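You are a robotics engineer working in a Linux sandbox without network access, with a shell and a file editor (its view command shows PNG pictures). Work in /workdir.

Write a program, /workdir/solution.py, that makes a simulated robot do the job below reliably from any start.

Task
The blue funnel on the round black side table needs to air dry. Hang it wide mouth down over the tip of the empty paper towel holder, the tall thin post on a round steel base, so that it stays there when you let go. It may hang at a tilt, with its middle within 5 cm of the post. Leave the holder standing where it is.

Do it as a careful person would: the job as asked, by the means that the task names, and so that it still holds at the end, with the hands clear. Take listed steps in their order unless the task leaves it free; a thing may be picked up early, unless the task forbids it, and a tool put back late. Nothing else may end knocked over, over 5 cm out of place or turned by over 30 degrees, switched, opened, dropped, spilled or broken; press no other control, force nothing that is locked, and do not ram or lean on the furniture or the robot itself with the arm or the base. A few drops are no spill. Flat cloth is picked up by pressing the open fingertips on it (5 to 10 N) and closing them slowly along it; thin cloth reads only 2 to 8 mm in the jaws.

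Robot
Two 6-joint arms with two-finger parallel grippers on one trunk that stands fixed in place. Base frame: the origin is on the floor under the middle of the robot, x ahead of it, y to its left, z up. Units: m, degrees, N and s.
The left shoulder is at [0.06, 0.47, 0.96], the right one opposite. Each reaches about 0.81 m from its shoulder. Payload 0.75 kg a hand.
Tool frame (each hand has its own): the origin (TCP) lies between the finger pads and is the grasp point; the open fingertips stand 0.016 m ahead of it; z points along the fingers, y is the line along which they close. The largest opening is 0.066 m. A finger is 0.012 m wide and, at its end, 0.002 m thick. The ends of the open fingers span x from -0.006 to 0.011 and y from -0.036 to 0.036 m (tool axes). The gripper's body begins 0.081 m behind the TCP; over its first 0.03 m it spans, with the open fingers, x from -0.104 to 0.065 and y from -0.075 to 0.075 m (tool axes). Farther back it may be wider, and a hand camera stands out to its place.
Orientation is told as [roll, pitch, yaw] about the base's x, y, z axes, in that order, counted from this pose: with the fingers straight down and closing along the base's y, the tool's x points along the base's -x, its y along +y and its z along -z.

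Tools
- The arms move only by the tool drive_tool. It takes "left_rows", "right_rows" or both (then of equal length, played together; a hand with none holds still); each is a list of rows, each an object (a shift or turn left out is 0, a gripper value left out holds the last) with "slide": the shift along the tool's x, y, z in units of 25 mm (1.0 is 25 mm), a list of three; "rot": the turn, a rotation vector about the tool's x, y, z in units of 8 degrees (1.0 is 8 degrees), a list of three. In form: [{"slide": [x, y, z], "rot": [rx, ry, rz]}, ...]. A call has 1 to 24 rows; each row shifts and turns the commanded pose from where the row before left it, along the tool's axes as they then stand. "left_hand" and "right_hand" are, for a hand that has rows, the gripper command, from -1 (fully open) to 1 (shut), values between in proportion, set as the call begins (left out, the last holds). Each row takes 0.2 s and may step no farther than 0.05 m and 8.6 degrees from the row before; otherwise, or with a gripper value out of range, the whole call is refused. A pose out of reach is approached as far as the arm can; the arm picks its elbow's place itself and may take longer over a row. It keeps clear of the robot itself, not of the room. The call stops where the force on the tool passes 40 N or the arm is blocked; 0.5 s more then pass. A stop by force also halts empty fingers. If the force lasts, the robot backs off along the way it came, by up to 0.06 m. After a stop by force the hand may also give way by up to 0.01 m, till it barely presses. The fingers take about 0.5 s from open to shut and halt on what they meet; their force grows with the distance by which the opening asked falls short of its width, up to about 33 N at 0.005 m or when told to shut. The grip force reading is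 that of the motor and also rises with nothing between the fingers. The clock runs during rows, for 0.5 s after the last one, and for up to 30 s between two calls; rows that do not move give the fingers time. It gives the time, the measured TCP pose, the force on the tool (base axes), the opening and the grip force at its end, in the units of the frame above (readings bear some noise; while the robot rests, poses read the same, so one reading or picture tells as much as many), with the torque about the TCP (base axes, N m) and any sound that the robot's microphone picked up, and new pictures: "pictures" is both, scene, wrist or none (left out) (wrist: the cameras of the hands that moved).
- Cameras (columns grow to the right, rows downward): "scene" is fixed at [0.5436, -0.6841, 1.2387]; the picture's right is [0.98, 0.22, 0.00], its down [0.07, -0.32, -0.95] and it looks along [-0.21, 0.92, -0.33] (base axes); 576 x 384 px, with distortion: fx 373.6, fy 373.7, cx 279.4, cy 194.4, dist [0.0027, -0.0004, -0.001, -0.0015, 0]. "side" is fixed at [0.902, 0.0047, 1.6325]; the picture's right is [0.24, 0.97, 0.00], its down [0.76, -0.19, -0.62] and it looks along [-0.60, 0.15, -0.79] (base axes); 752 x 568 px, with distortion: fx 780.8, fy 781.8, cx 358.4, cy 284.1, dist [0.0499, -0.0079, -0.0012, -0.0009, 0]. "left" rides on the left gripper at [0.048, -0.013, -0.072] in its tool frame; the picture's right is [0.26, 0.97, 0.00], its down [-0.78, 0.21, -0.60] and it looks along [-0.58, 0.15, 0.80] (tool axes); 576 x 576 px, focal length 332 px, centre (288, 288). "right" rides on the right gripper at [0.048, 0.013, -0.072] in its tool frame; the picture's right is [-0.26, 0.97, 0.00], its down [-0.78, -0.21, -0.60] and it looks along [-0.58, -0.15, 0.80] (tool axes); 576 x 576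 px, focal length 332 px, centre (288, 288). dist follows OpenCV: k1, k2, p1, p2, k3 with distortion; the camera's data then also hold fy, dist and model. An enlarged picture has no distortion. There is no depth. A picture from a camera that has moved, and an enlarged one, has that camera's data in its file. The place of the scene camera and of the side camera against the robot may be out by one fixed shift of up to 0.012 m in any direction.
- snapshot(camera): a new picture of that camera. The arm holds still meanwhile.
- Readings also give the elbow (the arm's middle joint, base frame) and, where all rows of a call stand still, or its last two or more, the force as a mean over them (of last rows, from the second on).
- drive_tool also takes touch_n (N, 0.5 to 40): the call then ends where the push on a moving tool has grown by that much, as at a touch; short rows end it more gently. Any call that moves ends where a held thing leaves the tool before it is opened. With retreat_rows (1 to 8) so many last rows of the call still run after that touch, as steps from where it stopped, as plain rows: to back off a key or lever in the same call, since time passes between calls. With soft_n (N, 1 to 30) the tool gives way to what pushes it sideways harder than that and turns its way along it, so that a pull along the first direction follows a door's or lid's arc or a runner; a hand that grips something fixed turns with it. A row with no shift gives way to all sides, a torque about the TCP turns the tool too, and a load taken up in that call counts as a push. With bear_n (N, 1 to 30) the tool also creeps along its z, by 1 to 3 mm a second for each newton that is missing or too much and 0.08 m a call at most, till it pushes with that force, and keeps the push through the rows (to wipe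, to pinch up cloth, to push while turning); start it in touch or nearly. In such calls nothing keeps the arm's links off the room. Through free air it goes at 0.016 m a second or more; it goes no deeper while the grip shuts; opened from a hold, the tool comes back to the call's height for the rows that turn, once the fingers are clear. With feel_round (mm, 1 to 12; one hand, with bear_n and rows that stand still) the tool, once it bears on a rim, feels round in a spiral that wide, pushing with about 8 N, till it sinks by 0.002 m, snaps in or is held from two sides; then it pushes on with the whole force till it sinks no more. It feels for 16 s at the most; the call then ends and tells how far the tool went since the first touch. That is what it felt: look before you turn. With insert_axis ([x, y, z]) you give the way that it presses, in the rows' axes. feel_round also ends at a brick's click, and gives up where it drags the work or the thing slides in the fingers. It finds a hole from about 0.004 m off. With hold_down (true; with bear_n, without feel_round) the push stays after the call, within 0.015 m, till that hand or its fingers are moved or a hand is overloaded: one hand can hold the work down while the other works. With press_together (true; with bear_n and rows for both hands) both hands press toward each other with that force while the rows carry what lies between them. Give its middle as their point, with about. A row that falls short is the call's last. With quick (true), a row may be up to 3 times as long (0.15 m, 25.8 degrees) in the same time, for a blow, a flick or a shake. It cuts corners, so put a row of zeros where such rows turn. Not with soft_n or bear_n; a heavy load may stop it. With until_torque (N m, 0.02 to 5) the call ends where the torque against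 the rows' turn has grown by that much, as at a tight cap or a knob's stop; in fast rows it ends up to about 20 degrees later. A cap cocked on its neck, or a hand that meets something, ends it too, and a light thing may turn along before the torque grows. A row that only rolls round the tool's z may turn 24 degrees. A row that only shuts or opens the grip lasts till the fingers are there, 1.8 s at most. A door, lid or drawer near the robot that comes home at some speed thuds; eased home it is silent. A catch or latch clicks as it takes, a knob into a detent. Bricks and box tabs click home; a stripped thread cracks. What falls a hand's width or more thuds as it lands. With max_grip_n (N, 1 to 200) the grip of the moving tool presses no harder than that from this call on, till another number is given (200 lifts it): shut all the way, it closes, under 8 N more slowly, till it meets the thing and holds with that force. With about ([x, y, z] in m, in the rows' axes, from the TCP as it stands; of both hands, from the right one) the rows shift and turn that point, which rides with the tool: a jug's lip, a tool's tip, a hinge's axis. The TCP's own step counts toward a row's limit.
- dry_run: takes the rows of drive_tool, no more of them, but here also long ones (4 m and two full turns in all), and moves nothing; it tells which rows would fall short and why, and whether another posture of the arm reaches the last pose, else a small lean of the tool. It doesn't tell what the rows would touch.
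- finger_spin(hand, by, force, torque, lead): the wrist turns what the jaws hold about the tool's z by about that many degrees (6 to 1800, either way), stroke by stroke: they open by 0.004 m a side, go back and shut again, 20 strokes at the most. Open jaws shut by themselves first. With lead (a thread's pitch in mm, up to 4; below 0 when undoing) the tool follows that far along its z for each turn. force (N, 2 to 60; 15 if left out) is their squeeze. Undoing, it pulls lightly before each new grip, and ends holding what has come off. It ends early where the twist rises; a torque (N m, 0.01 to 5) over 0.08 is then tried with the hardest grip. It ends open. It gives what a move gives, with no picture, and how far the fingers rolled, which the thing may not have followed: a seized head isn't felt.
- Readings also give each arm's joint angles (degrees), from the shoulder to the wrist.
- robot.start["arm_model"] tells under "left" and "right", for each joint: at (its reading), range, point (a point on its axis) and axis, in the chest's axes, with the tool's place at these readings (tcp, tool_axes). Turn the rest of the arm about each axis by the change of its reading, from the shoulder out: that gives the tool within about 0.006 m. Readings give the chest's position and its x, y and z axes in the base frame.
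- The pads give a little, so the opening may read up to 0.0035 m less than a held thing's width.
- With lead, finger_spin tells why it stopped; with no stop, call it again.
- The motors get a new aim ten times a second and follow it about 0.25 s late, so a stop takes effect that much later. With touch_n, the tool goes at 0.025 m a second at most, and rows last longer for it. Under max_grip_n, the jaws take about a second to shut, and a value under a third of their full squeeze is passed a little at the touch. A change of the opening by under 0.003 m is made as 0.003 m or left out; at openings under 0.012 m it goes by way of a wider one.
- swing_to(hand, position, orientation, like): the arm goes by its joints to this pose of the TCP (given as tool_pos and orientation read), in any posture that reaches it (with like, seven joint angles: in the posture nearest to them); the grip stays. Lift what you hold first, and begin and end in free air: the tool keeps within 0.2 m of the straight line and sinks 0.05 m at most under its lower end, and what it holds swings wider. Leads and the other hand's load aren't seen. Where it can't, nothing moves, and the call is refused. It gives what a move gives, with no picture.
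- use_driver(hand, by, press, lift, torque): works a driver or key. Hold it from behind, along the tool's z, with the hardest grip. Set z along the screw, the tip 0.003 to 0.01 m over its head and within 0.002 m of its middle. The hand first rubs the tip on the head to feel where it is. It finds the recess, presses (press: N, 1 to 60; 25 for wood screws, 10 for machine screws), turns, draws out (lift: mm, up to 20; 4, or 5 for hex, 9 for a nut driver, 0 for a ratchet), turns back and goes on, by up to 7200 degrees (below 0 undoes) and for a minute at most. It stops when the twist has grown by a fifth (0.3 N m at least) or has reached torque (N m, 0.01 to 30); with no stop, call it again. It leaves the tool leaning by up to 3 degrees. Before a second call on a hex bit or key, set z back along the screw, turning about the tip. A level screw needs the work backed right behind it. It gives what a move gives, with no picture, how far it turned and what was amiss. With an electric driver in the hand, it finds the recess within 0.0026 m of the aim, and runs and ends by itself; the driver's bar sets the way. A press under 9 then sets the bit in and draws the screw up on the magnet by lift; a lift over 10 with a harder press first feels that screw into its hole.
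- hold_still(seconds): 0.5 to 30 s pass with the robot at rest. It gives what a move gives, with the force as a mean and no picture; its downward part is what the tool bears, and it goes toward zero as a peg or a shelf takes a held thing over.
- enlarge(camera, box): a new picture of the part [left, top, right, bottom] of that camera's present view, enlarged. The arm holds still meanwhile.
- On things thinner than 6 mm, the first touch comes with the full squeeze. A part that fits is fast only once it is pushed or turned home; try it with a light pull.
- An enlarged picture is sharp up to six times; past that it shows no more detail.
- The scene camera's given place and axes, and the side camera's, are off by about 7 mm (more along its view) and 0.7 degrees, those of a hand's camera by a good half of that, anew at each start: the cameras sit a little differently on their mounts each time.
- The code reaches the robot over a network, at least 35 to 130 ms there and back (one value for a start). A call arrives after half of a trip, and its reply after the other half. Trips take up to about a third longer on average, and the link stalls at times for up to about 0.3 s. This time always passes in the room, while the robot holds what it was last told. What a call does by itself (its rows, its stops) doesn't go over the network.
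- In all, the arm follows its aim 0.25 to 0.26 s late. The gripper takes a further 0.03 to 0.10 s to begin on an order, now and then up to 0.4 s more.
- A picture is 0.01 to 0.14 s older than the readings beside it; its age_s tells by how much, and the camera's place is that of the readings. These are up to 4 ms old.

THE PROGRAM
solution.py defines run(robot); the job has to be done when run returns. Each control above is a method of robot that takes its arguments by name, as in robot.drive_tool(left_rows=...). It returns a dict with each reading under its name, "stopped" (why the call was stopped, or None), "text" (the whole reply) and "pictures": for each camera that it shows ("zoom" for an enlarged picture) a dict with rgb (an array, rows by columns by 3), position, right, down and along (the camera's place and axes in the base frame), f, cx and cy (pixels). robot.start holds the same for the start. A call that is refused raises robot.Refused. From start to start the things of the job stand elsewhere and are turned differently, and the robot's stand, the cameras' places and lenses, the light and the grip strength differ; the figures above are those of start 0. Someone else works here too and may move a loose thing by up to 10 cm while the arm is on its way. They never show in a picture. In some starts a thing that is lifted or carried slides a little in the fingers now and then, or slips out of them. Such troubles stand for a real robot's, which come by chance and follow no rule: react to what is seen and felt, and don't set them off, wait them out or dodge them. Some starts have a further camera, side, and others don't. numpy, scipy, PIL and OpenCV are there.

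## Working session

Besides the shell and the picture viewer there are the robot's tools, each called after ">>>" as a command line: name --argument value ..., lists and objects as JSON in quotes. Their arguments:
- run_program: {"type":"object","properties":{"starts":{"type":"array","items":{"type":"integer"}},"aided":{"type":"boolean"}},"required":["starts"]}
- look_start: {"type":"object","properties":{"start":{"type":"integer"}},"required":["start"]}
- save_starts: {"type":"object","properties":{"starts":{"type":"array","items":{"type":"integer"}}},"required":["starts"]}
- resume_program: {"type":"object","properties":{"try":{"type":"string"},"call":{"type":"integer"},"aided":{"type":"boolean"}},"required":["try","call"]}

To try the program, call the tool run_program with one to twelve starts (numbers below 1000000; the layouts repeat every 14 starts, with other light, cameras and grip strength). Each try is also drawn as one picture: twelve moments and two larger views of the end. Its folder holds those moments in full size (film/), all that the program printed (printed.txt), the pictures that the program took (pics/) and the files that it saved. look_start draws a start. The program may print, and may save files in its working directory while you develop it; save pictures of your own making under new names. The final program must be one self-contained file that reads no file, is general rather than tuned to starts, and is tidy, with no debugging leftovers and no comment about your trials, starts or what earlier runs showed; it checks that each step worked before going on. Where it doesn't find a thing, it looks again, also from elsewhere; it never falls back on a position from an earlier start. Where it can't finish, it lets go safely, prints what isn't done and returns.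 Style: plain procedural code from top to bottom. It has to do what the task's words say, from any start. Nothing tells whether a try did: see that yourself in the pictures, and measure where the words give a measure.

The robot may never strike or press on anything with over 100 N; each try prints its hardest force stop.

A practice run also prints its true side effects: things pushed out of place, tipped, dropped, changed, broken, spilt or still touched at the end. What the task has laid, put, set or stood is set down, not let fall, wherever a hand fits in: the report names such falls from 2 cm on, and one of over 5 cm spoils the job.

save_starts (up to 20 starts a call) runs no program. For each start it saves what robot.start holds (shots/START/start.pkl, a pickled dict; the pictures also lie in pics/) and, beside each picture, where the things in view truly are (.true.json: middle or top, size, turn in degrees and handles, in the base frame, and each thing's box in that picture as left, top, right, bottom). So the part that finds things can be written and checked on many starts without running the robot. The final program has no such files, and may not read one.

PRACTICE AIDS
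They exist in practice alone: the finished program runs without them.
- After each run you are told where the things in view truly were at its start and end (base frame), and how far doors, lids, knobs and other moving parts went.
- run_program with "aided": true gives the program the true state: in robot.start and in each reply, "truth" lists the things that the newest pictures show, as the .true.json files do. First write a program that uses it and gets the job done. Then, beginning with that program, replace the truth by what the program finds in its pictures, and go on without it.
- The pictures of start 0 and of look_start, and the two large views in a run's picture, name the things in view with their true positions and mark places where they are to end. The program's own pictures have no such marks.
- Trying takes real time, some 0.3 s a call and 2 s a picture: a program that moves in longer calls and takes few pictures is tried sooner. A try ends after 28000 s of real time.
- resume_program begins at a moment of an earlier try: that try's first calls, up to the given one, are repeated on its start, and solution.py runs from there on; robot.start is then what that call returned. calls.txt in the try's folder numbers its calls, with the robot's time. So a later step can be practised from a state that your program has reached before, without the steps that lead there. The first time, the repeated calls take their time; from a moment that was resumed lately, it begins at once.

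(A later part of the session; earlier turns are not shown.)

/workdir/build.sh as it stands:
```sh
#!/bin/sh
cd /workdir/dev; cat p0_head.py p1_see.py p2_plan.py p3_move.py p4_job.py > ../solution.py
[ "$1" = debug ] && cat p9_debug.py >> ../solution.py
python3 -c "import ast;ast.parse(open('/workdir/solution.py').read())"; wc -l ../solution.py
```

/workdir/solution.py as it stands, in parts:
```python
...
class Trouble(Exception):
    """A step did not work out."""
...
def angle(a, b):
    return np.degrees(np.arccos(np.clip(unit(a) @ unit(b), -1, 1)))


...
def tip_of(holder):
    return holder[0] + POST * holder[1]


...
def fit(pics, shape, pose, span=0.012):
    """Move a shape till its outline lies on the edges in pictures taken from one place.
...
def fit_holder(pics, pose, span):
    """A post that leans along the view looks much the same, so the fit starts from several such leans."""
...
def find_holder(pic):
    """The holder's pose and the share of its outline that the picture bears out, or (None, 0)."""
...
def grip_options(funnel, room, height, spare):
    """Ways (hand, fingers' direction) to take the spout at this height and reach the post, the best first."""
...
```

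```bash
cd /workdir && cat dev/p4_job.py
```

```text
# ---------------------------------------------------------------- the job

def watch_pose(hand, target, eye, offset):
    """The hand pose that shows target from eye, in the gap between the fingers."""
    back, distance = unit(eye - target), np.linalg.norm(eye - target)
    sideways = unit(np.cross(back + 0.2 * unit(level(SHOULDER[hand] - target)), UP))
    return gaze(target - 0.1 * SIDE[hand] * distance * sideways, back, distance, sideways, offset)


def lookout_pose(hand, target, out=LOOKOUTS[0]):
    """High on the hand's own side, out of the other arm's way, facing target."""
    return watch_pose(hand, target, np.array([out, 0.36 * SIDE[hand], 1.22]), 20)


def seen_in(pic):
    """Funnel and holder in one picture, each None if it isn't there, and how sure the funnel's pose is.

    The post shows the true vertical, so the funnel is placed more surely when both are in view.
    """
    funnel, sure = find_funnel(pic)
    holder, holder_score = find_holder(pic)
    if sure < 0.7:
        funnel = None
    if holder_score < 0.75:
        return funnel, None, sure
    return funnel and righted(funnel, pic, holder[1]), righted(holder, pic, holder[1]), sure + 0.2


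def agreed(sightings):
    """Of several (sureness, pose), the mean of the surest and of those nearly as sure that agree with it."""
    surest, (foot, axis) = max(sightings, key=lambda sighting: sighting[0])
    near = [pose for sure, pose in sightings
            if sure > surest - 0.12 and np.linalg.norm(pose[0] - foot) < 0.07 and angle(pose[1], axis) < 25]
    foot, axis = np.mean(near, 0)
    return foot, unit(axis)


def note_holder(world, hand, holder):
    """Take the holder to stand at the mean of each hand's last sighting; tells if it has moved.

    The two arms err differently, so a sighting is compared with the same hand's if there is one.
    """
    sightings = world["sightings"]
    earlier, tolerance = (sightings[hand], 0.03) if hand in sightings else (sightings.get(OTHER[hand]), 0.08)
    moved = earlier is not None and np.linalg.norm(level(holder[0] - earlier)) > tolerance
    if moved:
        sightings.clear()
    sightings[hand] = holder[0]
    world["holder"] = np.mean(list(sightings.values()), 0), UP
    return moved


def survey(world, lookouts):
    """Find funnel and holder with both hands' cameras, turned from each lookout to one place after another."""
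    table = 0.6 if world["holder"] is None else world["holder"][0][2]
    targets = [level(world[name][0]) for name in ("holder", "funnel") if world[name] is not None]
    targets += [np.array([x, y, 0]) for x, y in ((.5, 0), (.35, .15), (.35, -.15), (.7, .2), (.7, -.2))]
    funnels, holder_seen = [], False
    for out in lookouts:
        for target in targets:
            for hand in HANDS:
                pose = lookout_pose(hand, target + table * UP, out)
                if way_to(world, hand, pose) is None:
                    continue
                travel(world, hand, pose)
                funnel, holder, sure = seen_in(picture(world, hand))
                if holder is not None:
                    holder_seen = True
                    note_holder(world, hand, holder)
                if funnel is not None:
                    funnels.append((sure, funnel))
            if funnels and world["holder"] is not None:
                world["funnel"] = at_rest(agreed(funnels), world["holder"])
                if holder_seen or hangs(world["funnel"], world["holder"]):
                    return
    raise Trouble("the " + ("holder" if funnels else "funnel") + " is nowhere to be seen")


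def at_rest(funnel, holder):
    """A roughly known funnel, set squarely on the table if it seems to stand there."""
    if angle(funnel[1], UP) < UPRIGHT and abs(funnel[0][2] - holder[0][2]) < 0.08:
        return level(funnel[0]) + holder[0][2] * UP, UP
    return funnel


def hangs(funnel, holder):
    """Whether a funnel that no hand holds is up on the post, mouth down."""
    d = funnel[0] + 0.0625 * funnel[1] - tip_of(holder)
    return angle(funnel[1], holder[1]) < 50 and np.linalg.norm(d) < 0.08


def plan_grip(world):
    """A hand, its fingers' direction and a height on the spout, with clear ways there and on to the post.

    A funnel at the very end of the arm's reach is taken higher up. Ways that failed twice come last.
    """
    funnel, room = world["funnel"], {"holder": world["holder"], "funnel": world["funnel"]}
    for height, spare in ((GRIP, 1), (GRIP + 0.012, 1), (GRIP + 0.022, -4)):
        options = grip_options(funnel, room, height, spare)
        options.sort(key=lambda way: sum(way[0] == hand and angle(way[1], z) < 20 for hand, z in world["missed"]) // 2)
        for hand, z in options[:12]:
            grip = grip_pose(funnel, z, height)
            load = in_hand(funnel, grip)
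            halt, before, lifted, over = (inverse(hand, pose) for pose in (
                standoff_pose(funnel, grip), drawn_back(grip, APPROACH), raised(grip, LIFT),
                hover_pose(hand, load, tip_of(world["holder"]))[0]))
            legs = (joints(world, hand), halt, None), (halt, before, None), (lifted, over, load)
            if all(route(hand, start, goal, room, held) for start, goal, held in legs):
                return hand, z, height
    raise Trouble("neither hand can take the funnel and reach the post with it")


def check_holder(world, hand):
    """Look at the holder from this hand's lookout; tells if it has moved."""
    pose = lookout_pose(hand, world["holder"][0])
    point, axes = hand_pose(world, hand)
    if np.linalg.norm(point - pose[0]) > 0.04 or angle(axes[:, 1], pose[1][:, 1]) > 8:
        travel(world, hand, pose)
    pic = picture(world, hand)
    holder, score = find_holder(pic)
    return score > 0.75 and note_holder(world, hand, righted(holder, pic, holder[1]))


def come_to_funnel(world):
    """Bring a hand to the standoff, planning anew while the things aren't where they were."""
    for _ in range(4):
        hand, z, height = plan_grip(world)
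        if check_holder(world, OTHER[hand]):
            continue
        travel(world, hand, standoff_pose(world["funnel"], grip_pose(world["funnel"], z, height)))
        pic = picture(world, hand)
        seen, score = find_funnel(pic, world["funnel"])
        if score < 0.6:
            raise Trouble("the funnel isn't where it was")
        funnel = at_rest(righted(seen, pic, seen[1]) if angle(seen[1], UP) < UPRIGHT else seen, world["holder"])
        shift = np.linalg.norm(funnel[0] - world["funnel"][0]) + angle(funnel[1], world["funnel"][1]) / 500
        world["funnel"] = funnel
        if shift < 0.035 and not check_holder(world, OTHER[hand]):
            return hand, z, height, seen
    raise Trouble("the things keep moving")


def close_in(world, hand, z, height, seen):
    """Bring the open fingers round the spout in steps, aiming anew after each by the hand's own camera."""
    steps = [APPROACH, 0.04, 0.015, 0]
    travel(world, hand, drawn_back(grip_pose(seen, z, height), APPROACH))
    for _ in range(11):
        aim = grip_pose(seen, z, height)[0]
        seen, score = find_funnel(picture(world, hand), seen)
        if score < 0.65:
            raise Trouble("the funnel isn't where it was")
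        grip, (point, axes) = grip_pose(seen, z, height), hand_pose(world, hand)
        shift, miss = np.linalg.norm(grip[0] - aim), abs(axes.T @ (grip[0] - point))
        q = inverse(hand, grip, joints(world, hand), -4)
        if shift > 0.025 + steps[0] / 2 or q is None or gaps(hand, q, room_for(world, hand))[0, 0] < 0:
            raise Trouble("the funnel isn't where the hand can take it as planned")
        if (miss < [0.004, 0.003, 0.004]).all():
            return
        if len(steps) > 1 and shift < 0.008 + steps[0] / 6:
            steps.pop(0)
        if not slide_to(world, hand, drawn_back(grip, steps[0]), 0.015, tries=2, within=0.004):
            raise Trouble("the hand didn't get to the spout")
    if (miss > 0.009).any():
        raise Trouble("the fingers didn't get round the spout")


def take_funnel(world):
    """Grip the spout and lift the funnel; gives the hand that holds it."""
    hand, z, height, seen = come_to_funnel(world)
    world["missed"].append((hand, z))
    close_in(world, hand, z, height, seen)
    set_fingers(world, hand, 0.3)
    set_fingers(world, hand, 1)
    if not holds_spout(world, hand):
        raise Trouble("the fingers missed the spout")
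    world["missed"].pop()
    point, axes = hand_pose(world, hand)
    world["taken from"] = point - height * world["funnel"][1], axes
    world["load"][hand] = in_hand((world["taken from"][0], world["funnel"][1]), (point, axes))
    slide_to(world, hand, raised((point, axes), LIFT))
    look_at_load(world, hand)
    return hand


def held_funnel(world, hand):
    (point, axes), (foot, axis) = hand_pose(world, hand), world["load"][hand]
    return point + axes @ foot, axes @ axis


def look_at_load(world, hand):
    """See how the funnel sits in the fingers now; it may have slid down in them."""
    (point, axes), (foot, axis) = hand_pose(world, hand), held_funnel(world, hand)
    pic = picture(world, hand)
    for slid in (0, 0.025):
        seen, score = find_funnel(pic, (foot - slid * axis, axis))
        if score > 0.6 and np.linalg.norm(np.cross(point - seen[0], seen[1])) < 0.02:
            world["load"][hand] = in_hand(seen, (point, axes))
            return


def take_watch(world, hand, skip):
    """Put an empty hand's camera where it sees base, post and funnel together; skip that many places."""
    tip = tip_of(world["holder"])
    home = unit(level(SHOULDER[hand] - tip))
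    poses = [watch_pose(hand, tip, tip + distance * spin_z(np.radians(swing * SIDE[hand])) @ home + 0.10 * UP, 44)
             for distance, swing in ((.33, 0), (.33, -20), (.40, 20), (.40, 0), (.33, 20), (.40, -20), (.48, 0))]
    poses = [pose for pose in poses if way_to(world, hand, pose) is not None]
    if not poses:
        raise Trouble("the free hand can't get a view of the post")
    travel(world, hand, poses[skip % len(poses)])


def measure_holder(world, hand):
    """The holder as this hand's camera sees it, refined on enlarged pictures of its knob and base."""
    pic = picture(world, hand)
    holder, score = find_holder(pic)
    if score > 0.6:
        knob, base = (close_up(world, hand, pic, part) for part in np.split(rings(HOLDER, holder), [3])[::-1])
        holder, score = fit_holder([pic, knob, base], holder, 0.003)
    if score < 0.7:
        raise Trouble("the free hand's camera doesn't make out the holder")
    note_holder(world, hand, righted(holder, pic, holder[1]))
    return holder


def watch(world, hand, holder):
    """The funnel as this hand's camera sees it, provided that the holder is still as it was measured."""
    pic = picture(world, hand)
    again, score = fit([pic], HOLDER, holder, 0.006)
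    if score < 0.5 or np.linalg.norm(project(pic, again[0]) - project(pic, holder[0])) > 4:
        raise Trouble("the holder isn't where it was")
    funnel, score = find_funnel(pic, (tip_of(holder), holder[1]))
    if score > 0.3:
        finer, finer_score = find_funnel(close_up(world, hand, pic, rings(FUNNEL, funnel)), funnel)
        if finer_score > score / 2:
            funnel, score = finer, max(score, finer_score)
    if score < 0.45 or np.linalg.norm(funnel[0] - tip_of(holder)) > 0.2:
        raise Trouble("the free hand's camera doesn't make out the funnel")
    return funnel


def offsets(holder, funnel):
    """How deep the post's tip is inside the mouth, and how far beside the funnel's axis."""
    d = tip_of(holder) - funnel[0]
    return d @ funnel[1], np.linalg.norm(np.cross(d, funnel[1]))


def steer(world, hand, holder, funnel, depth):
    """Move the held funnel so that the post's tip lies on its axis, depth inside the mouth.

    While it is clear of the post, it is also turned as nearly upright as the arm's reach allows.
    """
    fix = turn_onto(holder[1], UP)
    point, axes = hand_pose(world, hand)
    foot, axis = fix @ (funnel[0] - tip_of(holder)), fix @ funnel[1]
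    lever, home = axes @ world["load"][hand][0], unit(level(SHOULDER[hand] - point))

    def pose_for(slant, inside_by):
        tilt = turn_onto(axis, slant)
        return point - foot - inside_by * slant + lever - tilt @ lever, tilt @ axes

    def cost(slant):
        strains = [strain(inverse(hand, pose_for(slant, d), joints(world, hand))) for d in (depth, SEAT)]
        return sum(strains) + angle(slant, UP) / 8 - 0.4 * (slant is axis)

    slants = [axis, unit(axis + UP)] + [unit(UP + lean * home) for lean in (0, 0.1, 0.2, 0.3, 0.4)]
    slide_to(world, hand, pose_for(min(slants, key=cost) if depth < 0 else axis, depth), 0.008, tries=3)


def line_up(world, hand, holder):
    """Bring the funnel's axis over the post's tip; gives the funnel as last seen."""
    for step in range(8):
        funnel = watch(world, OTHER[hand], holder)
        depth, beside = offsets(holder, funnel)
        if beside < 0.004 + 0.001 * step and depth > -0.06 and (step or angle(funnel[1], holder[1]) < 5):
            return funnel
        if depth > -0.015 and beside > 0.02:
            slide_to(world, hand, raised(hand_pose(world, hand), depth + 0.04), tries=2)
        else:
            steer(world, hand, holder, funnel, -0.035)
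    raise Trouble("the funnel can't be lined up with the post")


def lower_on(world, hand, holder, funnel):
    """Lower the funnel till its cone is just about to meet the knob."""
    seat = SEAT - 0.011 * np.linalg.norm(np.cross(funnel[1], holder[1]))
    depth, beside = offsets(holder, funnel)
    for goal in (0.01, 0.038, seat - 0.004, seat - 0.003, seat - 0.003, seat - 0.003):
        steer(world, hand, holder, funnel, min(goal, seat - 1.3 * min(beside, 0.03)))
        funnel = watch(world, OTHER[hand], holder)
        depth, beside = offsets(holder, funnel)
        if depth > seat - 0.008 and beside < 0.006:
            return
    if depth < seat - 0.016 or beside > 0.012:
        raise Trouble("the funnel didn't go down on the post")


def let_go(world, hand):
    """Open the fingers, gently at first, and draw the hand back along them; tells if it got clear."""
    if world["load"][hand] is not None:
        world["load"][hand] = None
        set_fingers(world, hand, 0.4)
    set_fingers(world, hand, -1)
    pose = hand_pose(world, hand)
    for back in (0.10, 0.06, 0.03):
        if slide_to(world, hand, raised(drawn_back(pose, back), 0.4 * back), tries=2, within=0.04):
            break
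    return np.linalg.norm(hand_pose(world, hand)[0] - pose[0]) > 0.025


def put_back(world, hand):
    """Set the held funnel down where it was taken from, and let go."""
    foot, axes = world["taken from"]
    pose = foot - axes @ world["load"][hand][0], axes
    travel(world, hand, raised(pose, LIFT))
    slide_to(world, hand, raised(pose, 0.003), 0.008, tries=2, within=0.004)
    let_go(world, hand)


def carry_over(world, hand):
    """Bring the held funnel over the post."""
    hover = hover_pose(hand, world["load"][hand], tip_of(world["holder"]))[0]
    if hover is None:
        raise Trouble("the post is out of reach with this grip")
    travel(world, hand, hover, 0.025)
    look_at_load(world, hand)


def release(world, hand):
    """Let go of the funnel on the post and give it time to settle."""
    world["funnel"] = tip_of(world["holder"]) - SEAT * UP, UP
    if not let_go(world, hand):
        raise Trouble("the hand can't draw back from the funnel")
    world["now"] = world["robot"].hold_still(seconds=2)


def hang_unwatched(world, hand):
    """Without the other camera: set the funnel down, measure the post with this hand, and hang it by reckoning."""
    put_back(world, hand)
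    take_watch(world, hand, 0)
    measure_holder(world, hand)
    if take_funnel(world) != hand:
        raise Trouble("the hand that holds the funnel hasn't measured the post")
    carry_over(world, hand)
    for depth in (-0.035, 0.01, SEAT - 0.015):
        steer(world, hand, world["holder"], held_funnel(world, hand), depth)
        look_at_load(world, hand)
        if offsets(world["holder"], held_funnel(world, hand))[1] > 0.012:
            raise Trouble("the funnel can't be lined up with the post")
    if offsets(world["holder"], held_funnel(world, hand))[0] < SEAT - 0.025:
        raise Trouble("the funnel didn't go down on the post")
    release(world, hand)
    survey(world, LOOKOUTS)
    return hangs(world["funnel"], world["holder"])


def hang_funnel(world, hand):
    """Carry the funnel over the post, lower it on and let go; tells whether it hangs."""
    for view in range(4):
        carry_over(world, hand)
        take_watch(world, OTHER[hand], view)
        height = hand_pose(world, hand)[0][2]
        try:
            holder = measure_holder(world, OTHER[hand])
            lower_on(world, hand, holder, line_up(world, hand, holder))
        except Trouble as trouble:
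            if world["load"][hand] is None:
                raise
            print(f"Looking again from elsewhere: {trouble}.")
            point, axes = hand_pose(world, hand)
            slide_to(world, hand, (level(point) + height * UP, axes), tries=2, within=0.01)
            continue
        release(world, hand)
        return hangs(watch(world, OTHER[hand], holder), holder)
    if OTHER[hand] in world["sightings"]:
        raise Trouble("the funnel can't be brought on to the post")
    return hang_unwatched(world, hand)


def back_off(world):
    """After trouble: put a held funnel back, open the hands and draw them away from the things."""
    for hand in HANDS:
        if world["load"][hand] is not None:
            put_back(world, hand)
        elif world["now"][hand + "_width"] < 0.06 or hand_pose(world, hand)[0][2] < 0.77:
            let_go(world, hand)


def run(robot):
    """Look, take and hang; after any trouble back off and begin again with a fresh look."""
    world = {"robot": robot, "now": robot.start, "load": dict.fromkeys(HANDS),
             "holder": None, "funnel": None, "sightings": {}, "missed": []}
    for camera, pic in robot.start["pictures"].items():
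        if camera in HANDS:
            funnel, holder, _ = seen_in(pic)
            world["funnel"], world["holder"] = funnel or world["funnel"], holder or world["holder"]
    for tries in range(TRIES + 1):
        try:
            back_off(world)
            if tries < TRIES:
                survey(world, np.roll(LOOKOUTS, tries // 2))
                if hangs(world["funnel"], world["holder"]) or hang_funnel(world, take_funnel(world)):
                    print("Done: the funnel hangs on the post.")
                    return
        except (Trouble, robot.Refused) as trouble:
            print(f"Trouble: {trouble}.")
    print("Not done: the funnel does not hang on the post.")
```

```bash
cd /workdir && for s in 15 16 22 24; do echo "== $s"; cat runs/039_start$s/printed.txt | head -30; ls runs/039_start$s/pics | wc -l; done; cat dev/p8_test.py; ls runs/039_start16/pics | head -80 | tr '\n' ' '
```

```text
== 15
Trouble: the funnel isn't where it was. | Trouble: the funnel isn't where the hand can take it as planned. | Trouble: the funnel isn't where it was. | Trouble: the funnel isn't where it was. | Trouble: the funnel isn't where it was. | Trouble: the funnel isn't where the hand can take it as planned. | Trouble: the funnel isn't where it was. | Not done: the funnel does not hang on the post.
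126
== 16
Trouble: the free hand's camera doesn't make out the holder. | REL [-1.  5. 13.] 5 0 | Done: the funnel hangs on the post.
126
== 22
Trouble: the funnel isn't where the hand can take it as planned. | Trouble: the free hand's camera doesn't make out the holder. | Trouble: the free hand's camera doesn't make out the holder. | Trouble: the free hand's camera doesn't make out the holder. | REL [-7. -0.  2.] 14 2 | Done: the funnel hangs on the post.
220
== 24
Trouble: the free hand's camera doesn't make out the holder. | Trouble: the free hand's camera doesn't make out the holder. | Trouble: the free hand's camera doesn't make out the holder. | Trouble: the free hand's camera doesn't make out the holder. | REL [-7. -4. 21.] 5 0 | Done: the funnel hangs on the post.
248

BLIND=[]
_plan=plan_grip
def plan_grip(world):
    r=_plan(world)
    if not BLIND:
        BLIND.append(OTHER[r[0]]); world['sightings'].pop(BLIND[0],None)
    return r
_picture=picture
def picture(world,hand):
    p=_picture(world,hand)
    if hand in BLIND: p['rgb']=p['rgb']*0+255
    return p
_release=release
def release(world,hand):
    T={t['name']:t for t in world['robot'].snapshot(camera='scene')['truth']}
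    if 'funnel' in T and 'paper towel holder' in T:
        y=np.radians(T['funnel']['yaw']); tr=np.array(T['funnel']['centre'])-.01*np.array([np.cos(y),np.sin(y),0])-np.array(T['paper towel holder']['centre'])-[0,0,.1765]
        print('REL',(tr*1000).round(),T['funnel']['tilt'],T['paper towel holder']['tilt'])
    _release(world,hand)
000_left.json 000_left.png 000_right.json 000_right.png 000_scene.json 000_scene.png 000_side.json 000_side.png 002_left.json 002_left.png 005_right.json 005_right.png 007_right.json 007_right.png 010_left.json 010_left.png 011_right.json 011_right.png 013_left.json 013_left.png 014_right.json 014_right.png 017_left.json 017_left.png 019_left.json 019_left.png 021_left.json 021_left.png 023_left.json 023_left.png 028_left.json 028_left.png 032_left.json 032_left.png 035_right.json 035_right.png 038_left.json 038_left.png 040_right.json 040_right.png 044_left.json 044_left.png 046_right.json 046_right.png 050_left.json 050_left.png 052_right.json 052_right.png 064_left.json 064_left.png 065_zoom.json 065_zoom.png 066_zoom.json 066_zoom.png 069_left.json 069_left.png 071_right.json 071_right.png 072_right.json 072_right.png 075_left.json 075_left.png 076_right.json 076_right.png 078_left.json 078_left.png 081_left.json 081_left.png 083_left.json 083_left.png 085_left.json 085_left.png 090_left.json 090_left.png 096_left.json 096_left.png 098_right.json 098_right.png 101_left.json 101_left.png 
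```

```bash
cd /workdir && python3 - <<'E'
from PIL import Image
import glob
ims=[Image.open(f'runs/039_start16/pics/{n}.png').convert('RGB').resize((576,576)) for n in ('064_left','065_zoom','066_zoom')]
W=Image.new('RGB',(576*3,576))
for i,m in enumerate(ims): W.paste(m,(576*i,0))
W.save('/tmp/m16.png')
E
cd dev; export OMP_NUM_THREADS=1; cat > /tmp/t16.py <<'E'
import sys,json,numpy as np
sys.path.insert(0,'/workdir')
from PIL import Image
import solution as S
def load(p):
    j=json.load(open(p+'.json')); 
    c=j.get('camera',j) if isinstance(j.get('camera',None),dict) else j
    d={k:np.array(c[k]) if isinstance(c[k],list) else c[k] for k in c}
    d['rgb']=np.array(Image.open(p+'.png').convert('RGB')); return d
pics=[load('/workdir/runs/039_start16/pics/'+n) for n in ('064_left','065_zoom','066_zoom')]
print(pics[0].keys())
h,s=S.find_holder(pics[0]); print(h,s)
print(S.fit_holder(pics,h,0.003))
for p in pics: print(S.fit([p],S.HOLDER,h,0.003))
E
python3 /tmp/t16.py
```

```text
dict_keys(['position', 'right', 'down', 'along', 'f', 'cx', 'cy', 'age_s', 'rgb'])
(array([0.53434228, 0.04845316, 0.59791326]), array([0.03111869, 0.07668526, 0.99656962])) 0.8283188939094543
((array([0.53575647, 0.04903246, 0.59901714]), array([0.02356611, 0.07893383, 0.99660127])), 0.6503745317459106)
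((array([0.5343418 , 0.04845502, 0.59791334]), array([0.03088964, 0.07674284, 0.99657231])), 0.82512366771698)
((array([0.52673898, 0.05625028, 0.5958494 ]), array([0.07211712, 0.04262218, 0.99648506])), 0.5989723205566406)
((array([0.53427578, 0.05020728, 0.60148912]), array([0.03626928, 0.07433471, 0.99657357])), 0.7576270699501038)
```

View /tmp/m16.png

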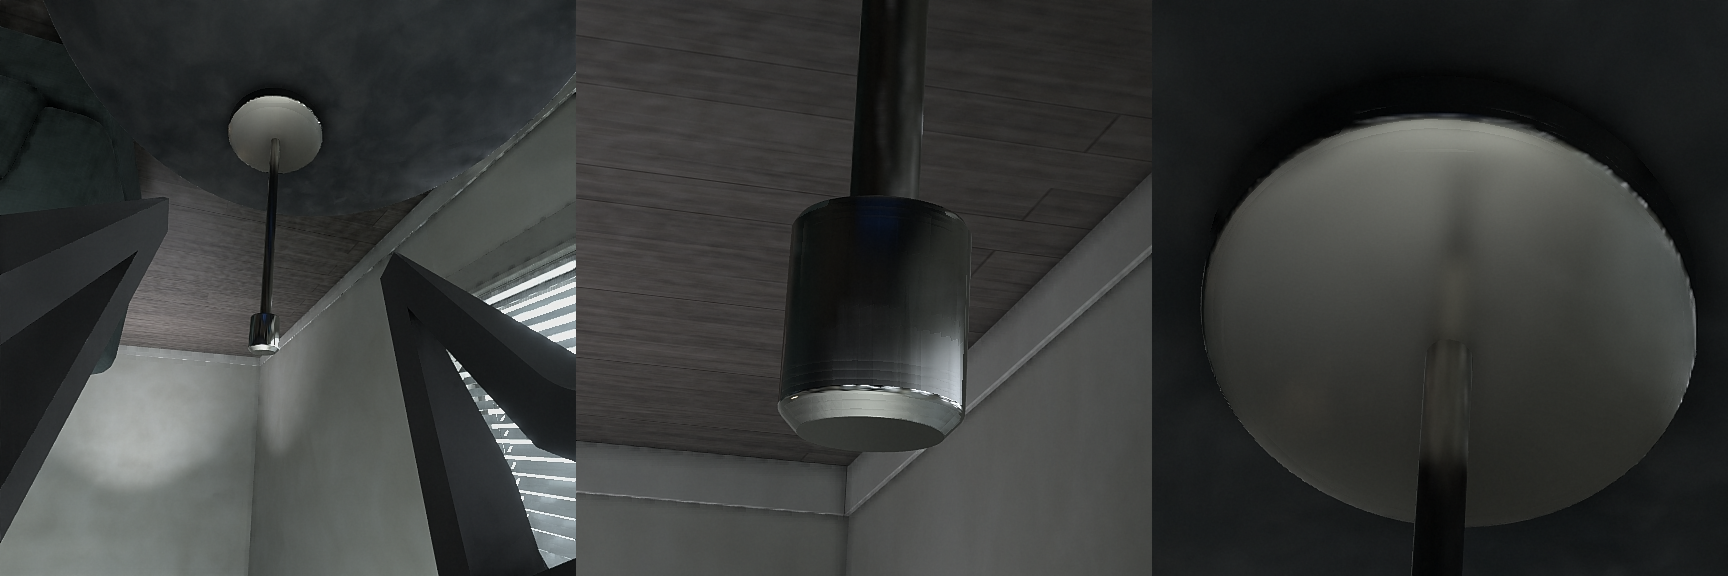

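```bash
cd /workdir/dev; export OMP_NUM_THREADS=1; cat > /tmp/t17.py <<'E'
import sys,json,glob,os,numpy as np
sys.path.insert(0,'/workdir')
from PIL import Image
import solution as S
from multiprocessing import Pool
def load(p):
    j=json.load(open(p+'.json')); 
    d={k:np.array(j[k]) if isinstance(j[k],list) else j[k] for k in j}
    d['rgb']=np.array(Image.open(p+'.png').convert('RGB')); return d
def job(a):
    pics=[load(p) for p in a]
    h,s=S.find_holder(pics[0])
    if h is None: return a[0],0,0,0
    h2,s2=S.fit_holder(pics,h,0.003)
    return a[0],s,s2,np.linalg.norm(S.tip_of(h)-S.tip_of(h2))
jobs=[]
for d in sorted(glob.glob('/workdir/runs/03[5-9]_start*')):
    names=sorted(os.path.basename(p)[:-4] for p in glob.glob(d+'/pics/*.png'))
    for a,b,c in zip(names,names[1:],names[2:]):
        if 'zoom' in b and 'zoom' in c and 'zoom' not in a:
            jobs.append([d+'/pics/'+n for n in (a,b,c)])
print(len(jobs))
with Pool(os.cpu_count()) as P:
    R=P.map(job,jobs)
for r in sorted(R,key=lambda r:r[2])[:25]: print(r[0][14:],*[round(float(v),3) for v in r[1:]])
print(np.percentile([r[2] for r in R],[5,25,50,75]),np.percentile([r[3] for r in R],[50,90,99]))
E
nproc; python3 /tmp/t17.py
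```

```text
1
62
039_start22/pics/203_left 0.73 0.476 0.003
039_start22/pics/078_left 0.767 0.501 0.006
039_start22/pics/142_left 0.866 0.545 0.001
039_start24/pics/178_left 0.743 0.563 0.001
039_start24/pics/235_left 0.699 0.604 0.001
039_start24/pics/060_left 0.711 0.615 0.002
039_start24/pics/119_left 0.708 0.621 0.001
039_start16/pics/064_left 0.828 0.65 0.002
039_start24/pics/291_left 0.763 0.702 0.001
036_start140/pics/038_right 0.772 0.705 0.001
039_start22/pics/262_left 0.75 0.708 0.001
039_start18/pics/065_left 0.823 0.749 0.001
039_start19/pics/063_left 0.834 0.759 0.002
039_start15/pics/065_left 0.83 0.776 0.005
036_start141/pics/034_right 0.841 0.788 0.002
039_start20/pics/059_right 0.783 0.808 0.001
036_start144/pics/036_right 0.84 0.813 0.002
039_start25/pics/136_right 0.819 0.815 0.003
035_start127/pics/031_right 0.829 0.821 0.0
039_start25/pics/061_right 0.804 0.822 0.002
036_start147/pics/036_right 0.848 0.825 0.001
038_start129/pics/039_right 0.924 0.825 0.002
037_start154/pics/032_right 0.865 0.829 0.001
038_start141/pics/031_right 0.843 0.829 0.002
035_start131/pics/031_left 0.884 0.83 0.002
[0.5646233  0.80921485 0.84127352 0.87907498] [0.00167589 0.00360314 0.00539061]
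```

```bash
cd /workdir && cp solution.py dev/final_v4.py && python3 - <<'E'
p='dev/p4_job.py'; s=open(p).read()
def rep(a,b):
    global s
    assert s.count(a)==1,(a,s.count(a)); s=s.replace(a,b)
rep('''        holder, score = fit_holder([pic, knob, base], holder, 0.003)
    if score < 0.7:
        raise Trouble("the free hand's camera doesn't make out the holder")
''','''        finer, finer_score = fit_holder([pic, knob, base], holder, 0.003)
        if finer_score > score / 2:
            holder, score = finer, max(score, finer_score)
    if score < 0.7:
        raise Trouble(f"the {hand} camera doesn't make out the holder")
''')
rep('''raise Trouble("the free hand's camera doesn't make out the funnel")''','''raise Trouble(f"the {hand} camera doesn't make out the funnel")''')
rep('''raise Trouble("the free hand can't get a view of the post")''','''raise Trouble(f"the {hand} hand can't get a view of the post")''')
rep('''def plan_grip(world):
''','''def failures(world, hand, z):
    """How often this hand has failed to see the funnel, or to grip it with the fingers pointing about along z."""
    return sum(hand == tried and (way is None or angle(way, z) < 20) for tried, way in world["missed"])


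def plan_grip(world):
''')
rep('''        options = grip_options(funnel, room, height, spare)
        options.sort(key=lambda way: sum(way[0] == hand and angle(way[1], z) < 20 for hand, z in world["missed"]) // 2)
''','''        options = sorted(grip_options(funnel, room, height, spare), key=lambda way: failures(world, *way) // 2)
''')
rep('''        if score < 0.6:
            raise Trouble("the funnel isn't where it was")
        funnel = at_rest''','''        if score < 0.6:
            world["missed"].append((hand, None))
            raise Trouble("the funnel isn't where it was")
        funnel = at_rest''')
open(p,'w').write(s)
E
./build.sh; awk 'length>120' solution.py; python3 -m pyflakes solution.py 2>&1 | head; cat dev/p8_test.py dev/p8_log.py dev/p9_debug.py >> solution.py; cat dev/p8_log.py dev/p9_debug.py | head -60
```

```text
1163 ../solution.py
python3.13: No module named pyflakes

_follow=follow
def follow(world,hand,way,step):
    q=np.vstack([joint_line(a,b) for a,b in zip(way,way[1:])])
    if len(way)>2:
        print('   way',round(stray(hand,way[0],way[-1]),3),[np.degrees(w).round().astype(int).tolist() for w in way],gaps(hand,q,room_for(world,hand),world['load'][hand]).min(0).round(3))
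    r=_follow(world,hand,way,step)
    miss=np.linalg.norm(hand_pose(world,hand)[0]-forward(hand,way[-1])[0])
    if miss>.028: print('   OFFWAY',round(miss,3),len(way))
    return r
_slide=slide_to
def slide_to(*a,**k):
    r=_slide(*a,**k)
    if not r: print('   NOSLIDE')
    return r

# ---- development logging
np.set_printoptions(precision=4, suppress=True, linewidth=200)
def _true(world):
    T={t['name']:t for t in world.get('truth') or []}
    return T
def _wrap():
    g=globals()
    W={}
    def wrap(name,after):
        f=g[name]
        def w(*a,**k):
            if a and isinstance(a[0],dict) and 'robot' in a[0]: W['w']=a[0]
            r=f(*a,**k); after(r,*a,**k); return r
        g[name]=w
    mm=lambda v:(np.asarray(v)*1000).round(1)
    def a_drive(r,world,hand,rows,**k):
        n=world['now']
        if n.get('truth'): W['T']={t['name']:t for t in n['truth']}
        print(f"   t{n['time_s']} {hand[0]} {len(rows)} rows {k or ''} at {n[hand+'_tool_pos']} q {[round(x) for x in n[hand+'_joint angles']]} F {np.linalg.norm(n[hand+'_force']):.0f} w {n[hand+'_width']}", [l for l in n['text'].split('\n') if 'short' in l or 'sound' in l or 'heard' in l] or '')
    wrap('drive',a_drive)
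    def a_ff(r,pic,expected=None):
        if r[0] is None: print('  funnel none'); return
        s=f'  funnel {r[1]:.2f} {r[0][0]} tilt {angle(r[0][1],UP):.1f}'
        if expected is not None and 'w' in W:
            for h in HANDS:
                p,R=hand_pose(W['w'],h)
                if np.linalg.norm(p-pic['position'])<.1: s+=f' grip in tool {mm(R.T@(r[0][0]+GRIP*r[0][1]-p))} axis {(R.T@r[0][1]).round(2)}'
        print(s)
    wrap('find_funnel',a_ff)
    wrap('find_holder',lambda r,pic: print('  holder none' if r[0] is None else f'  holder {r[1]:.2f} {righted(r[0],pic,r[0][1])[0]} tilt {angle(r[0][1],UP):.1f}'))
    wrap('plan_grip',lambda r,world: print('PLAN',r[0],round(angle(r[1],-world['funnel'][1])),round(angle(level(r[1]),level(world['funnel'][0]-SHOULDER[r[0]]))),r[2],world['funnel'],world['holder'][0]))
    wrap('look_at_load',lambda r,world,hand: print('  LOAD h',mm(-world['load'][hand][0]@world['load'][hand][1]),world['load'][hand][1].round(2)))
    wrap('measure_holder',lambda r,world,hand: print('  measured',r))
    def a_watch(r,world,hand,holder=None):
        h,f=holder,r; fix=turn_onto(h[1],UP); rel=fix@(f[0]+.0625*f[1]-tip_of(h))
        s=f'WATCH depth,beside {mm(offsets(h,f))} tilt {angle(h[1],f[1]):.1f} rel {mm(rel)}'
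        if 'truth' in world['robot'].start:
            T={t['name']:t for t in world['robot'].snapshot(camera=hand)['truth']}
            if len(T)==2:
                y=np.radians(T['funnel']['yaw']); tr=np.array(T['funnel']['centre'])-.01*np.array([np.cos(y),np.sin(y),0])-np.array(T['paper towel holder']['centre'])-[0,0,.1765]
                s+=f" true {mm(tr)} tilt {T['funnel']['tilt']} ERR {mm(rel-tr)}"
        print(s)
    wrap('watch',a_watch)
_wrap()
```

>>> run_program --starts '[15,16,19,22,24]' --aided true

```text
start 15: the program ran to its end; ended at 121 s after 92 calls; force stops 0; side effects: none; picture: runs/040_start15/film.png
truly, at the start (base frame, m): funnel middle [0.376, -0.079, 0.662], turned -97.0 degrees; paper towel holder middle [0.539, 0.143, 0.776], turned -72.0 degrees
truly, at the end (base frame, m): funnel middle [0.541, 0.136, 0.957], turned -78.0 degrees; paper towel holder middle [0.539, 0.143, 0.776], turned -72.0 degrees
Looking again from elsewhere: the right camera doesn't make out the holder. | Looking again from elsewhere: the right camera doesn't make out the holder. | Looking again from elsewhere: the right camera doesn't make out the holder. | Looking again from elsewhere: the right camera doesn't make out the holder. | REL [ 0.  7. 15.] 6 0 | Done: the funnel hangs on the post.

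start 16: the program ran to its end; ended at 154 s after 105 calls; force stops 0; side effects: none; picture: runs/040_start16/film.png
truly, at the start (base frame, m): funnel middle [0.309, 0.195, 0.662], turned -143.0 degrees; paper towel holder middle [0.55, 0.071, 0.776], turned 59.0 degrees
truly, at the end (base frame, m): funnel middle [0.547, 0.064, 0.957], turned -96.0 degrees; paper towel holder middle [0.55, 0.071, 0.776], turned 59.0 degrees
Trouble: the funnel isn't where it was. | Looking again from elsewhere: the right camera doesn't make out the holder. | Looking again from elsewhere: the right camera doesn't make out the holder. | Looking again from elsewhere: the right camera doesn't make out the holder. | Looking again from elsewhere: the right camera doesn't make out the holder. | REL [-0.  5. 13.] 6 0 | Done: the funnel hangs on the post.

start 19: the program ran to its end; ended at 207 s after 164 calls; force stops 0; side effects: none; picture: runs/040_start19/film.png
truly, at the start (base frame, m): funnel middle [0.368, 0.067, 0.662], turned 132.0 degrees; paper towel holder middle [0.599, -0.026, 0.776], turned 88.0 degrees
truly, at the end (base frame, m): funnel middle [0.594, -0.011, 0.951], turned 128.0 degrees; paper towel holder middle [0.599, -0.026, 0.776], turned 88.0 degrees
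Looking again from elsewhere: the right camera doesn't make out the holder. | Looking again from elsewhere: the right camera doesn't make out the holder. | Looking again from elsewhere: the right camera doesn't make out the holder. | Looking again from elsewhere: the right camera doesn't make out the holder. | Trouble: the funnel isn't where it was. | Trouble: the funnel isn't where it was. | Looking again from elsewhere: the right camera doesn't make out the holder. | Looking again from elsewhere: the right camera doesn't make out the holder. | Looking again from elsewhere: the right camera doesn't make out the holder. | Looking again from elsewhere: the right camera doesn't make out the holder. | REL [-0.  4. -1.] 12 1 | Done: the funnel hangs on the post.

start 22: the program ran to its end; ended at 123 s after 95 calls; force stops 0; side effects: none; picture: runs/040_start22/film.png
truly, at the start (base frame, m): funnel middle [0.364, 0.073, 0.662], turned -148.0 degrees; paper towel holder middle [0.699, 0.1, 0.776], turned -161.0 degrees
truly, at the end (base frame, m): funnel middle [0.705, 0.094, 0.956], turned -47.0 degrees; paper towel holder middle [0.699, 0.1, 0.776], turned -161.0 degrees
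Looking again from elsewhere: the right camera doesn't make out the holder. | Looking again from elsewhere: the right camera doesn't make out the holder. | Looking again from elsewhere: the right camera doesn't make out the holder. | Looking again from elsewhere: the right camera doesn't make out the holder. | REL [-8. -1.  2.] 13 2 | Done: the funnel hangs on the post.

start 24: the program ran to its end; ended at 109 s after 89 calls; force stops 0; side effects: none; picture: runs/040_start24/film.png
truly, at the start (base frame, m): funnel middle [0.437, 0.215, 0.662], turned 180.0 degrees; paper towel holder middle [0.565, -0.006, 0.776], turned -46.0 degrees
truly, at the end (base frame, m): funnel middle [0.552, -0.004, 0.954], turned 166.0 degrees; paper towel holder middle [0.565, -0.006, 0.776], turned -46.0 degrees
Looking again from elsewhere: the right camera doesn't make out the holder. | Looking again from elsewhere: the right camera doesn't make out the holder. | Looking again from elsewhere: the right camera doesn't make out the holder. | Looking again from elsewhere: the right camera doesn't make out the holder. | REL [-6. -3. 11.] 7 0 | Done: the funnel hangs on the post.
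```

```bash
cd /workdir && ./build.sh && cp solution.py dev/final_v5.py && tail -22 solution.py && grep -n "truth\|open(\|BLIND\|_wrap" solution.py; awk 'length>120' solution.py; md5sum solution.py
```

```text
1163 ../solution.py
            let_go(world, hand)


def run(robot):
    """Look, take and hang; after any trouble back off and begin again with a fresh look."""
    world = {"robot": robot, "now": robot.start, "load": dict.fromkeys(HANDS),
             "holder": None, "funnel": None, "sightings": {}, "missed": []}
    for camera, pic in robot.start["pictures"].items():
        if camera in HANDS:
            funnel, holder, _ = seen_in(pic)
            world["funnel"], world["holder"] = funnel or world["funnel"], holder or world["holder"]
    for tries in range(TRIES + 1):
        try:
            back_off(world)
            if tries < TRIES:
                survey(world, np.roll(LOOKOUTS, tries // 2))
                if hangs(world["funnel"], world["holder"]) or hang_funnel(world, take_funnel(world)):
                    print("Done: the funnel hangs on the post.")
                    return
        except (Trouble, robot.Refused) as trouble:
            print(f"Trouble: {trouble}.")
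    print("Not done: the funnel does not hang on the post.")
ab7e0b1f616b523661dcb2f3dd925d9a  solution.py
```

>>> run_program --starts '[161,162,163,164,165,166,167,168,169,170,171,172]'

```text
start 161: the program ran to its end; ended at 63 s after 57 calls; force stops 0; side effects: none; picture: runs/041_start161/film.png
truly, at the start (base frame, m): funnel middle [0.311, 0.21, 0.662], turned 93.0 degrees; paper towel holder middle [0.487, -0.056, 0.776], turned -151.0 degrees
truly, at the end (base frame, m): funnel middle [0.479, -0.05, 0.956], turned 145.0 degrees; paper towel holder middle [0.487, -0.056, 0.776], turned -151.0 degrees
Done: the funnel hangs on the post.

start 162: the program ran to its end; ended at 82 s after 67 calls; force stops 0; side effects: none; picture: runs/041_start162/film.png
truly, at the start (base frame, m): funnel middle [0.364, 0.073, 0.662], turned -148.0 degrees; paper towel holder middle [0.699, 0.1, 0.776], turned -161.0 degrees
truly, at the end (base frame, m): funnel middle [0.692, 0.093, 0.956], turned -117.0 degrees; paper towel holder middle [0.699, 0.1, 0.776], turned -161.0 degrees
Trouble: the funnel isn't where the hand can take it as planned.
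Done: the funnel hangs on the post.

start 163: the program ran to its end; ended at 58 s after 49 calls; force stops 0; side effects: none; picture: runs/041_start163/film.png
truly, at the start (base frame, m): funnel middle [0.559, -0.21, 0.662], turned 31.0 degrees; paper towel holder middle [0.546, 0.003, 0.776], turned 8.0 degrees
truly, at the end (base frame, m): funnel middle [0.552, 0.01, 0.956], turned 46.0 degrees; paper towel holder middle [0.546, 0.003, 0.776], turned 8.0 degrees
Done: the funnel hangs on the post.

start 164: the program ran to its end; ended at 64 s after 57 calls; force stops 0; side effects: none; picture: runs/041_start164/film.png
truly, at the start (base frame, m): funnel middle [0.437, 0.215, 0.662], turned 180.0 degrees; paper towel holder middle [0.565, -0.006, 0.776], turned -46.0 degrees
truly, at the end (base frame, m): funnel middle [0.554, -0.006, 0.955], turned -177.0 degrees; paper towel holder middle [0.565, -0.006, 0.776], turned -46.0 degrees
Done: the funnel hangs on the post.

start 165: the program ran to its end; ended at 56 s after 56 calls; force stops 0; side effects: none; picture: runs/041_start165/film.png
truly, at the start (base frame, m): funnel middle [0.614, -0.152, 0.662], turned 48.0 degrees; paper towel holder middle [0.532, 0.082, 0.776], turned 146.0 degrees
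truly, at the end (base frame, m): funnel middle [0.536, 0.091, 0.956], turned 66.0 degrees; paper towel holder middle [0.532, 0.082, 0.776], turned 145.0 degrees
Done: the funnel hangs on the post.

start 166: the program ran to its end; ended at 79 s after 63 calls; force stops 0; side effects: none; picture: runs/041_start166/film.png
truly, at the start (base frame, m): funnel middle [0.618, -0.214, 0.662], turned 168.0 degrees; paper towel holder middle [0.461, 0.1, 0.776], turned -156.0 degrees
truly, at the end (base frame, m): funnel middle [0.451, 0.096, 0.955], turned -165.0 degrees; paper towel holder middle [0.461, 0.1, 0.776], turned -156.0 degrees
Trouble: the funnel isn't where it was.
Done: the funnel hangs on the post.

start 167: the program ran to its end; ended at 63 s after 59 calls; force stops 0; side effects: none; picture: runs/041_start167/film.png
truly, at the start (base frame, m): funnel middle [0.599, -0.24, 0.662], turned 73.0 degrees; paper towel holder middle [0.425, 0.024, 0.776], turned 102.0 degrees
truly, at the end (base frame, m): funnel middle [0.422, 0.034, 0.955], turned 108.0 degrees; paper towel holder middle [0.425, 0.024, 0.776], turned 102.0 degrees
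Done: the funnel hangs on the post.

start 168: the program ran to its end; ended at 56 s after 53 calls; force stops 0; side effects: none; picture: runs/041_start168/film.png
truly, at the start (base frame, m): funnel middle [0.357, -0.023, 0.662], turned -159.0 degrees; paper towel holder middle [0.625, 0.167, 0.776], turned -107.0 degrees
truly, at the end (base frame, m): funnel middle [0.618, 0.16, 0.956], turned -130.0 degrees; paper towel holder middle [0.625, 0.167, 0.776], turned -107.0 degrees
Done: the funnel hangs on the post.

start 169: the program ran to its end; ended at 83 s after 65 calls; force stops 0; side effects: none; picture: runs/041_start169/film.png
truly, at the start (base frame, m): funnel middle [0.376, -0.079, 0.662], turned -97.0 degrees; paper towel holder middle [0.539, 0.143, 0.776], turned -72.0 degrees
truly, at the end (base frame, m): funnel middle [0.536, 0.133, 0.956], turned -106.0 degrees; paper towel holder middle [0.539, 0.143, 0.776], turned -72.0 degrees
Trouble: the funnel isn't where the hand can take it as planned.
Done: the funnel hangs on the post.

start 170: the program ran to its end; ended at 70 s after 58 calls; force stops 0; side effects: none; picture: runs/041_start170/film.png
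truly, at the start (base frame, m): funnel middle [0.309, 0.195, 0.662], turned -143.0 degrees; paper towel holder middle [0.55, 0.071, 0.776], turned 59.0 degrees
truly, at the end (base frame, m): funnel middle [0.551, 0.06, 0.955], turned -89.0 degrees; paper towel holder middle [0.55, 0.071, 0.776], turned 59.0 degrees
Done: the funnel hangs on the post.

start 171: the program ran to its end; ended at 79 s after 58 calls; force stops 0; side effects: none; picture: runs/041_start171/film.png
truly, at the start (base frame, m): funnel middle [0.263, 0.192, 0.662], turned 33.0 degrees; paper towel holder middle [0.487, 0.152, 0.776], turned -156.0 degrees
truly, at the end (base frame, m): funnel middle [0.479, 0.158, 0.956], turned 140.0 degrees; paper towel holder middle [0.487, 0.152, 0.776], turned -156.0 degrees
Done: the funnel hangs on the post.

start 172: the program ran to its end; ended at 58 s after 53 calls; force stops 0; side effects: none; picture: runs/041_start172/film.png
truly, at the start (base frame, m): funnel middle [0.398, 0.186, 0.662], turned 112.0 degrees; paper towel holder middle [0.565, 0.012, 0.776], turned 38.0 degrees
truly, at the end (base frame, m): funnel middle [0.559, 0.02, 0.956], turned 124.0 degrees; paper towel holder middle [0.565, 0.012, 0.776], turned 38.0 degrees
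Done: the funnel hangs on the post.
```

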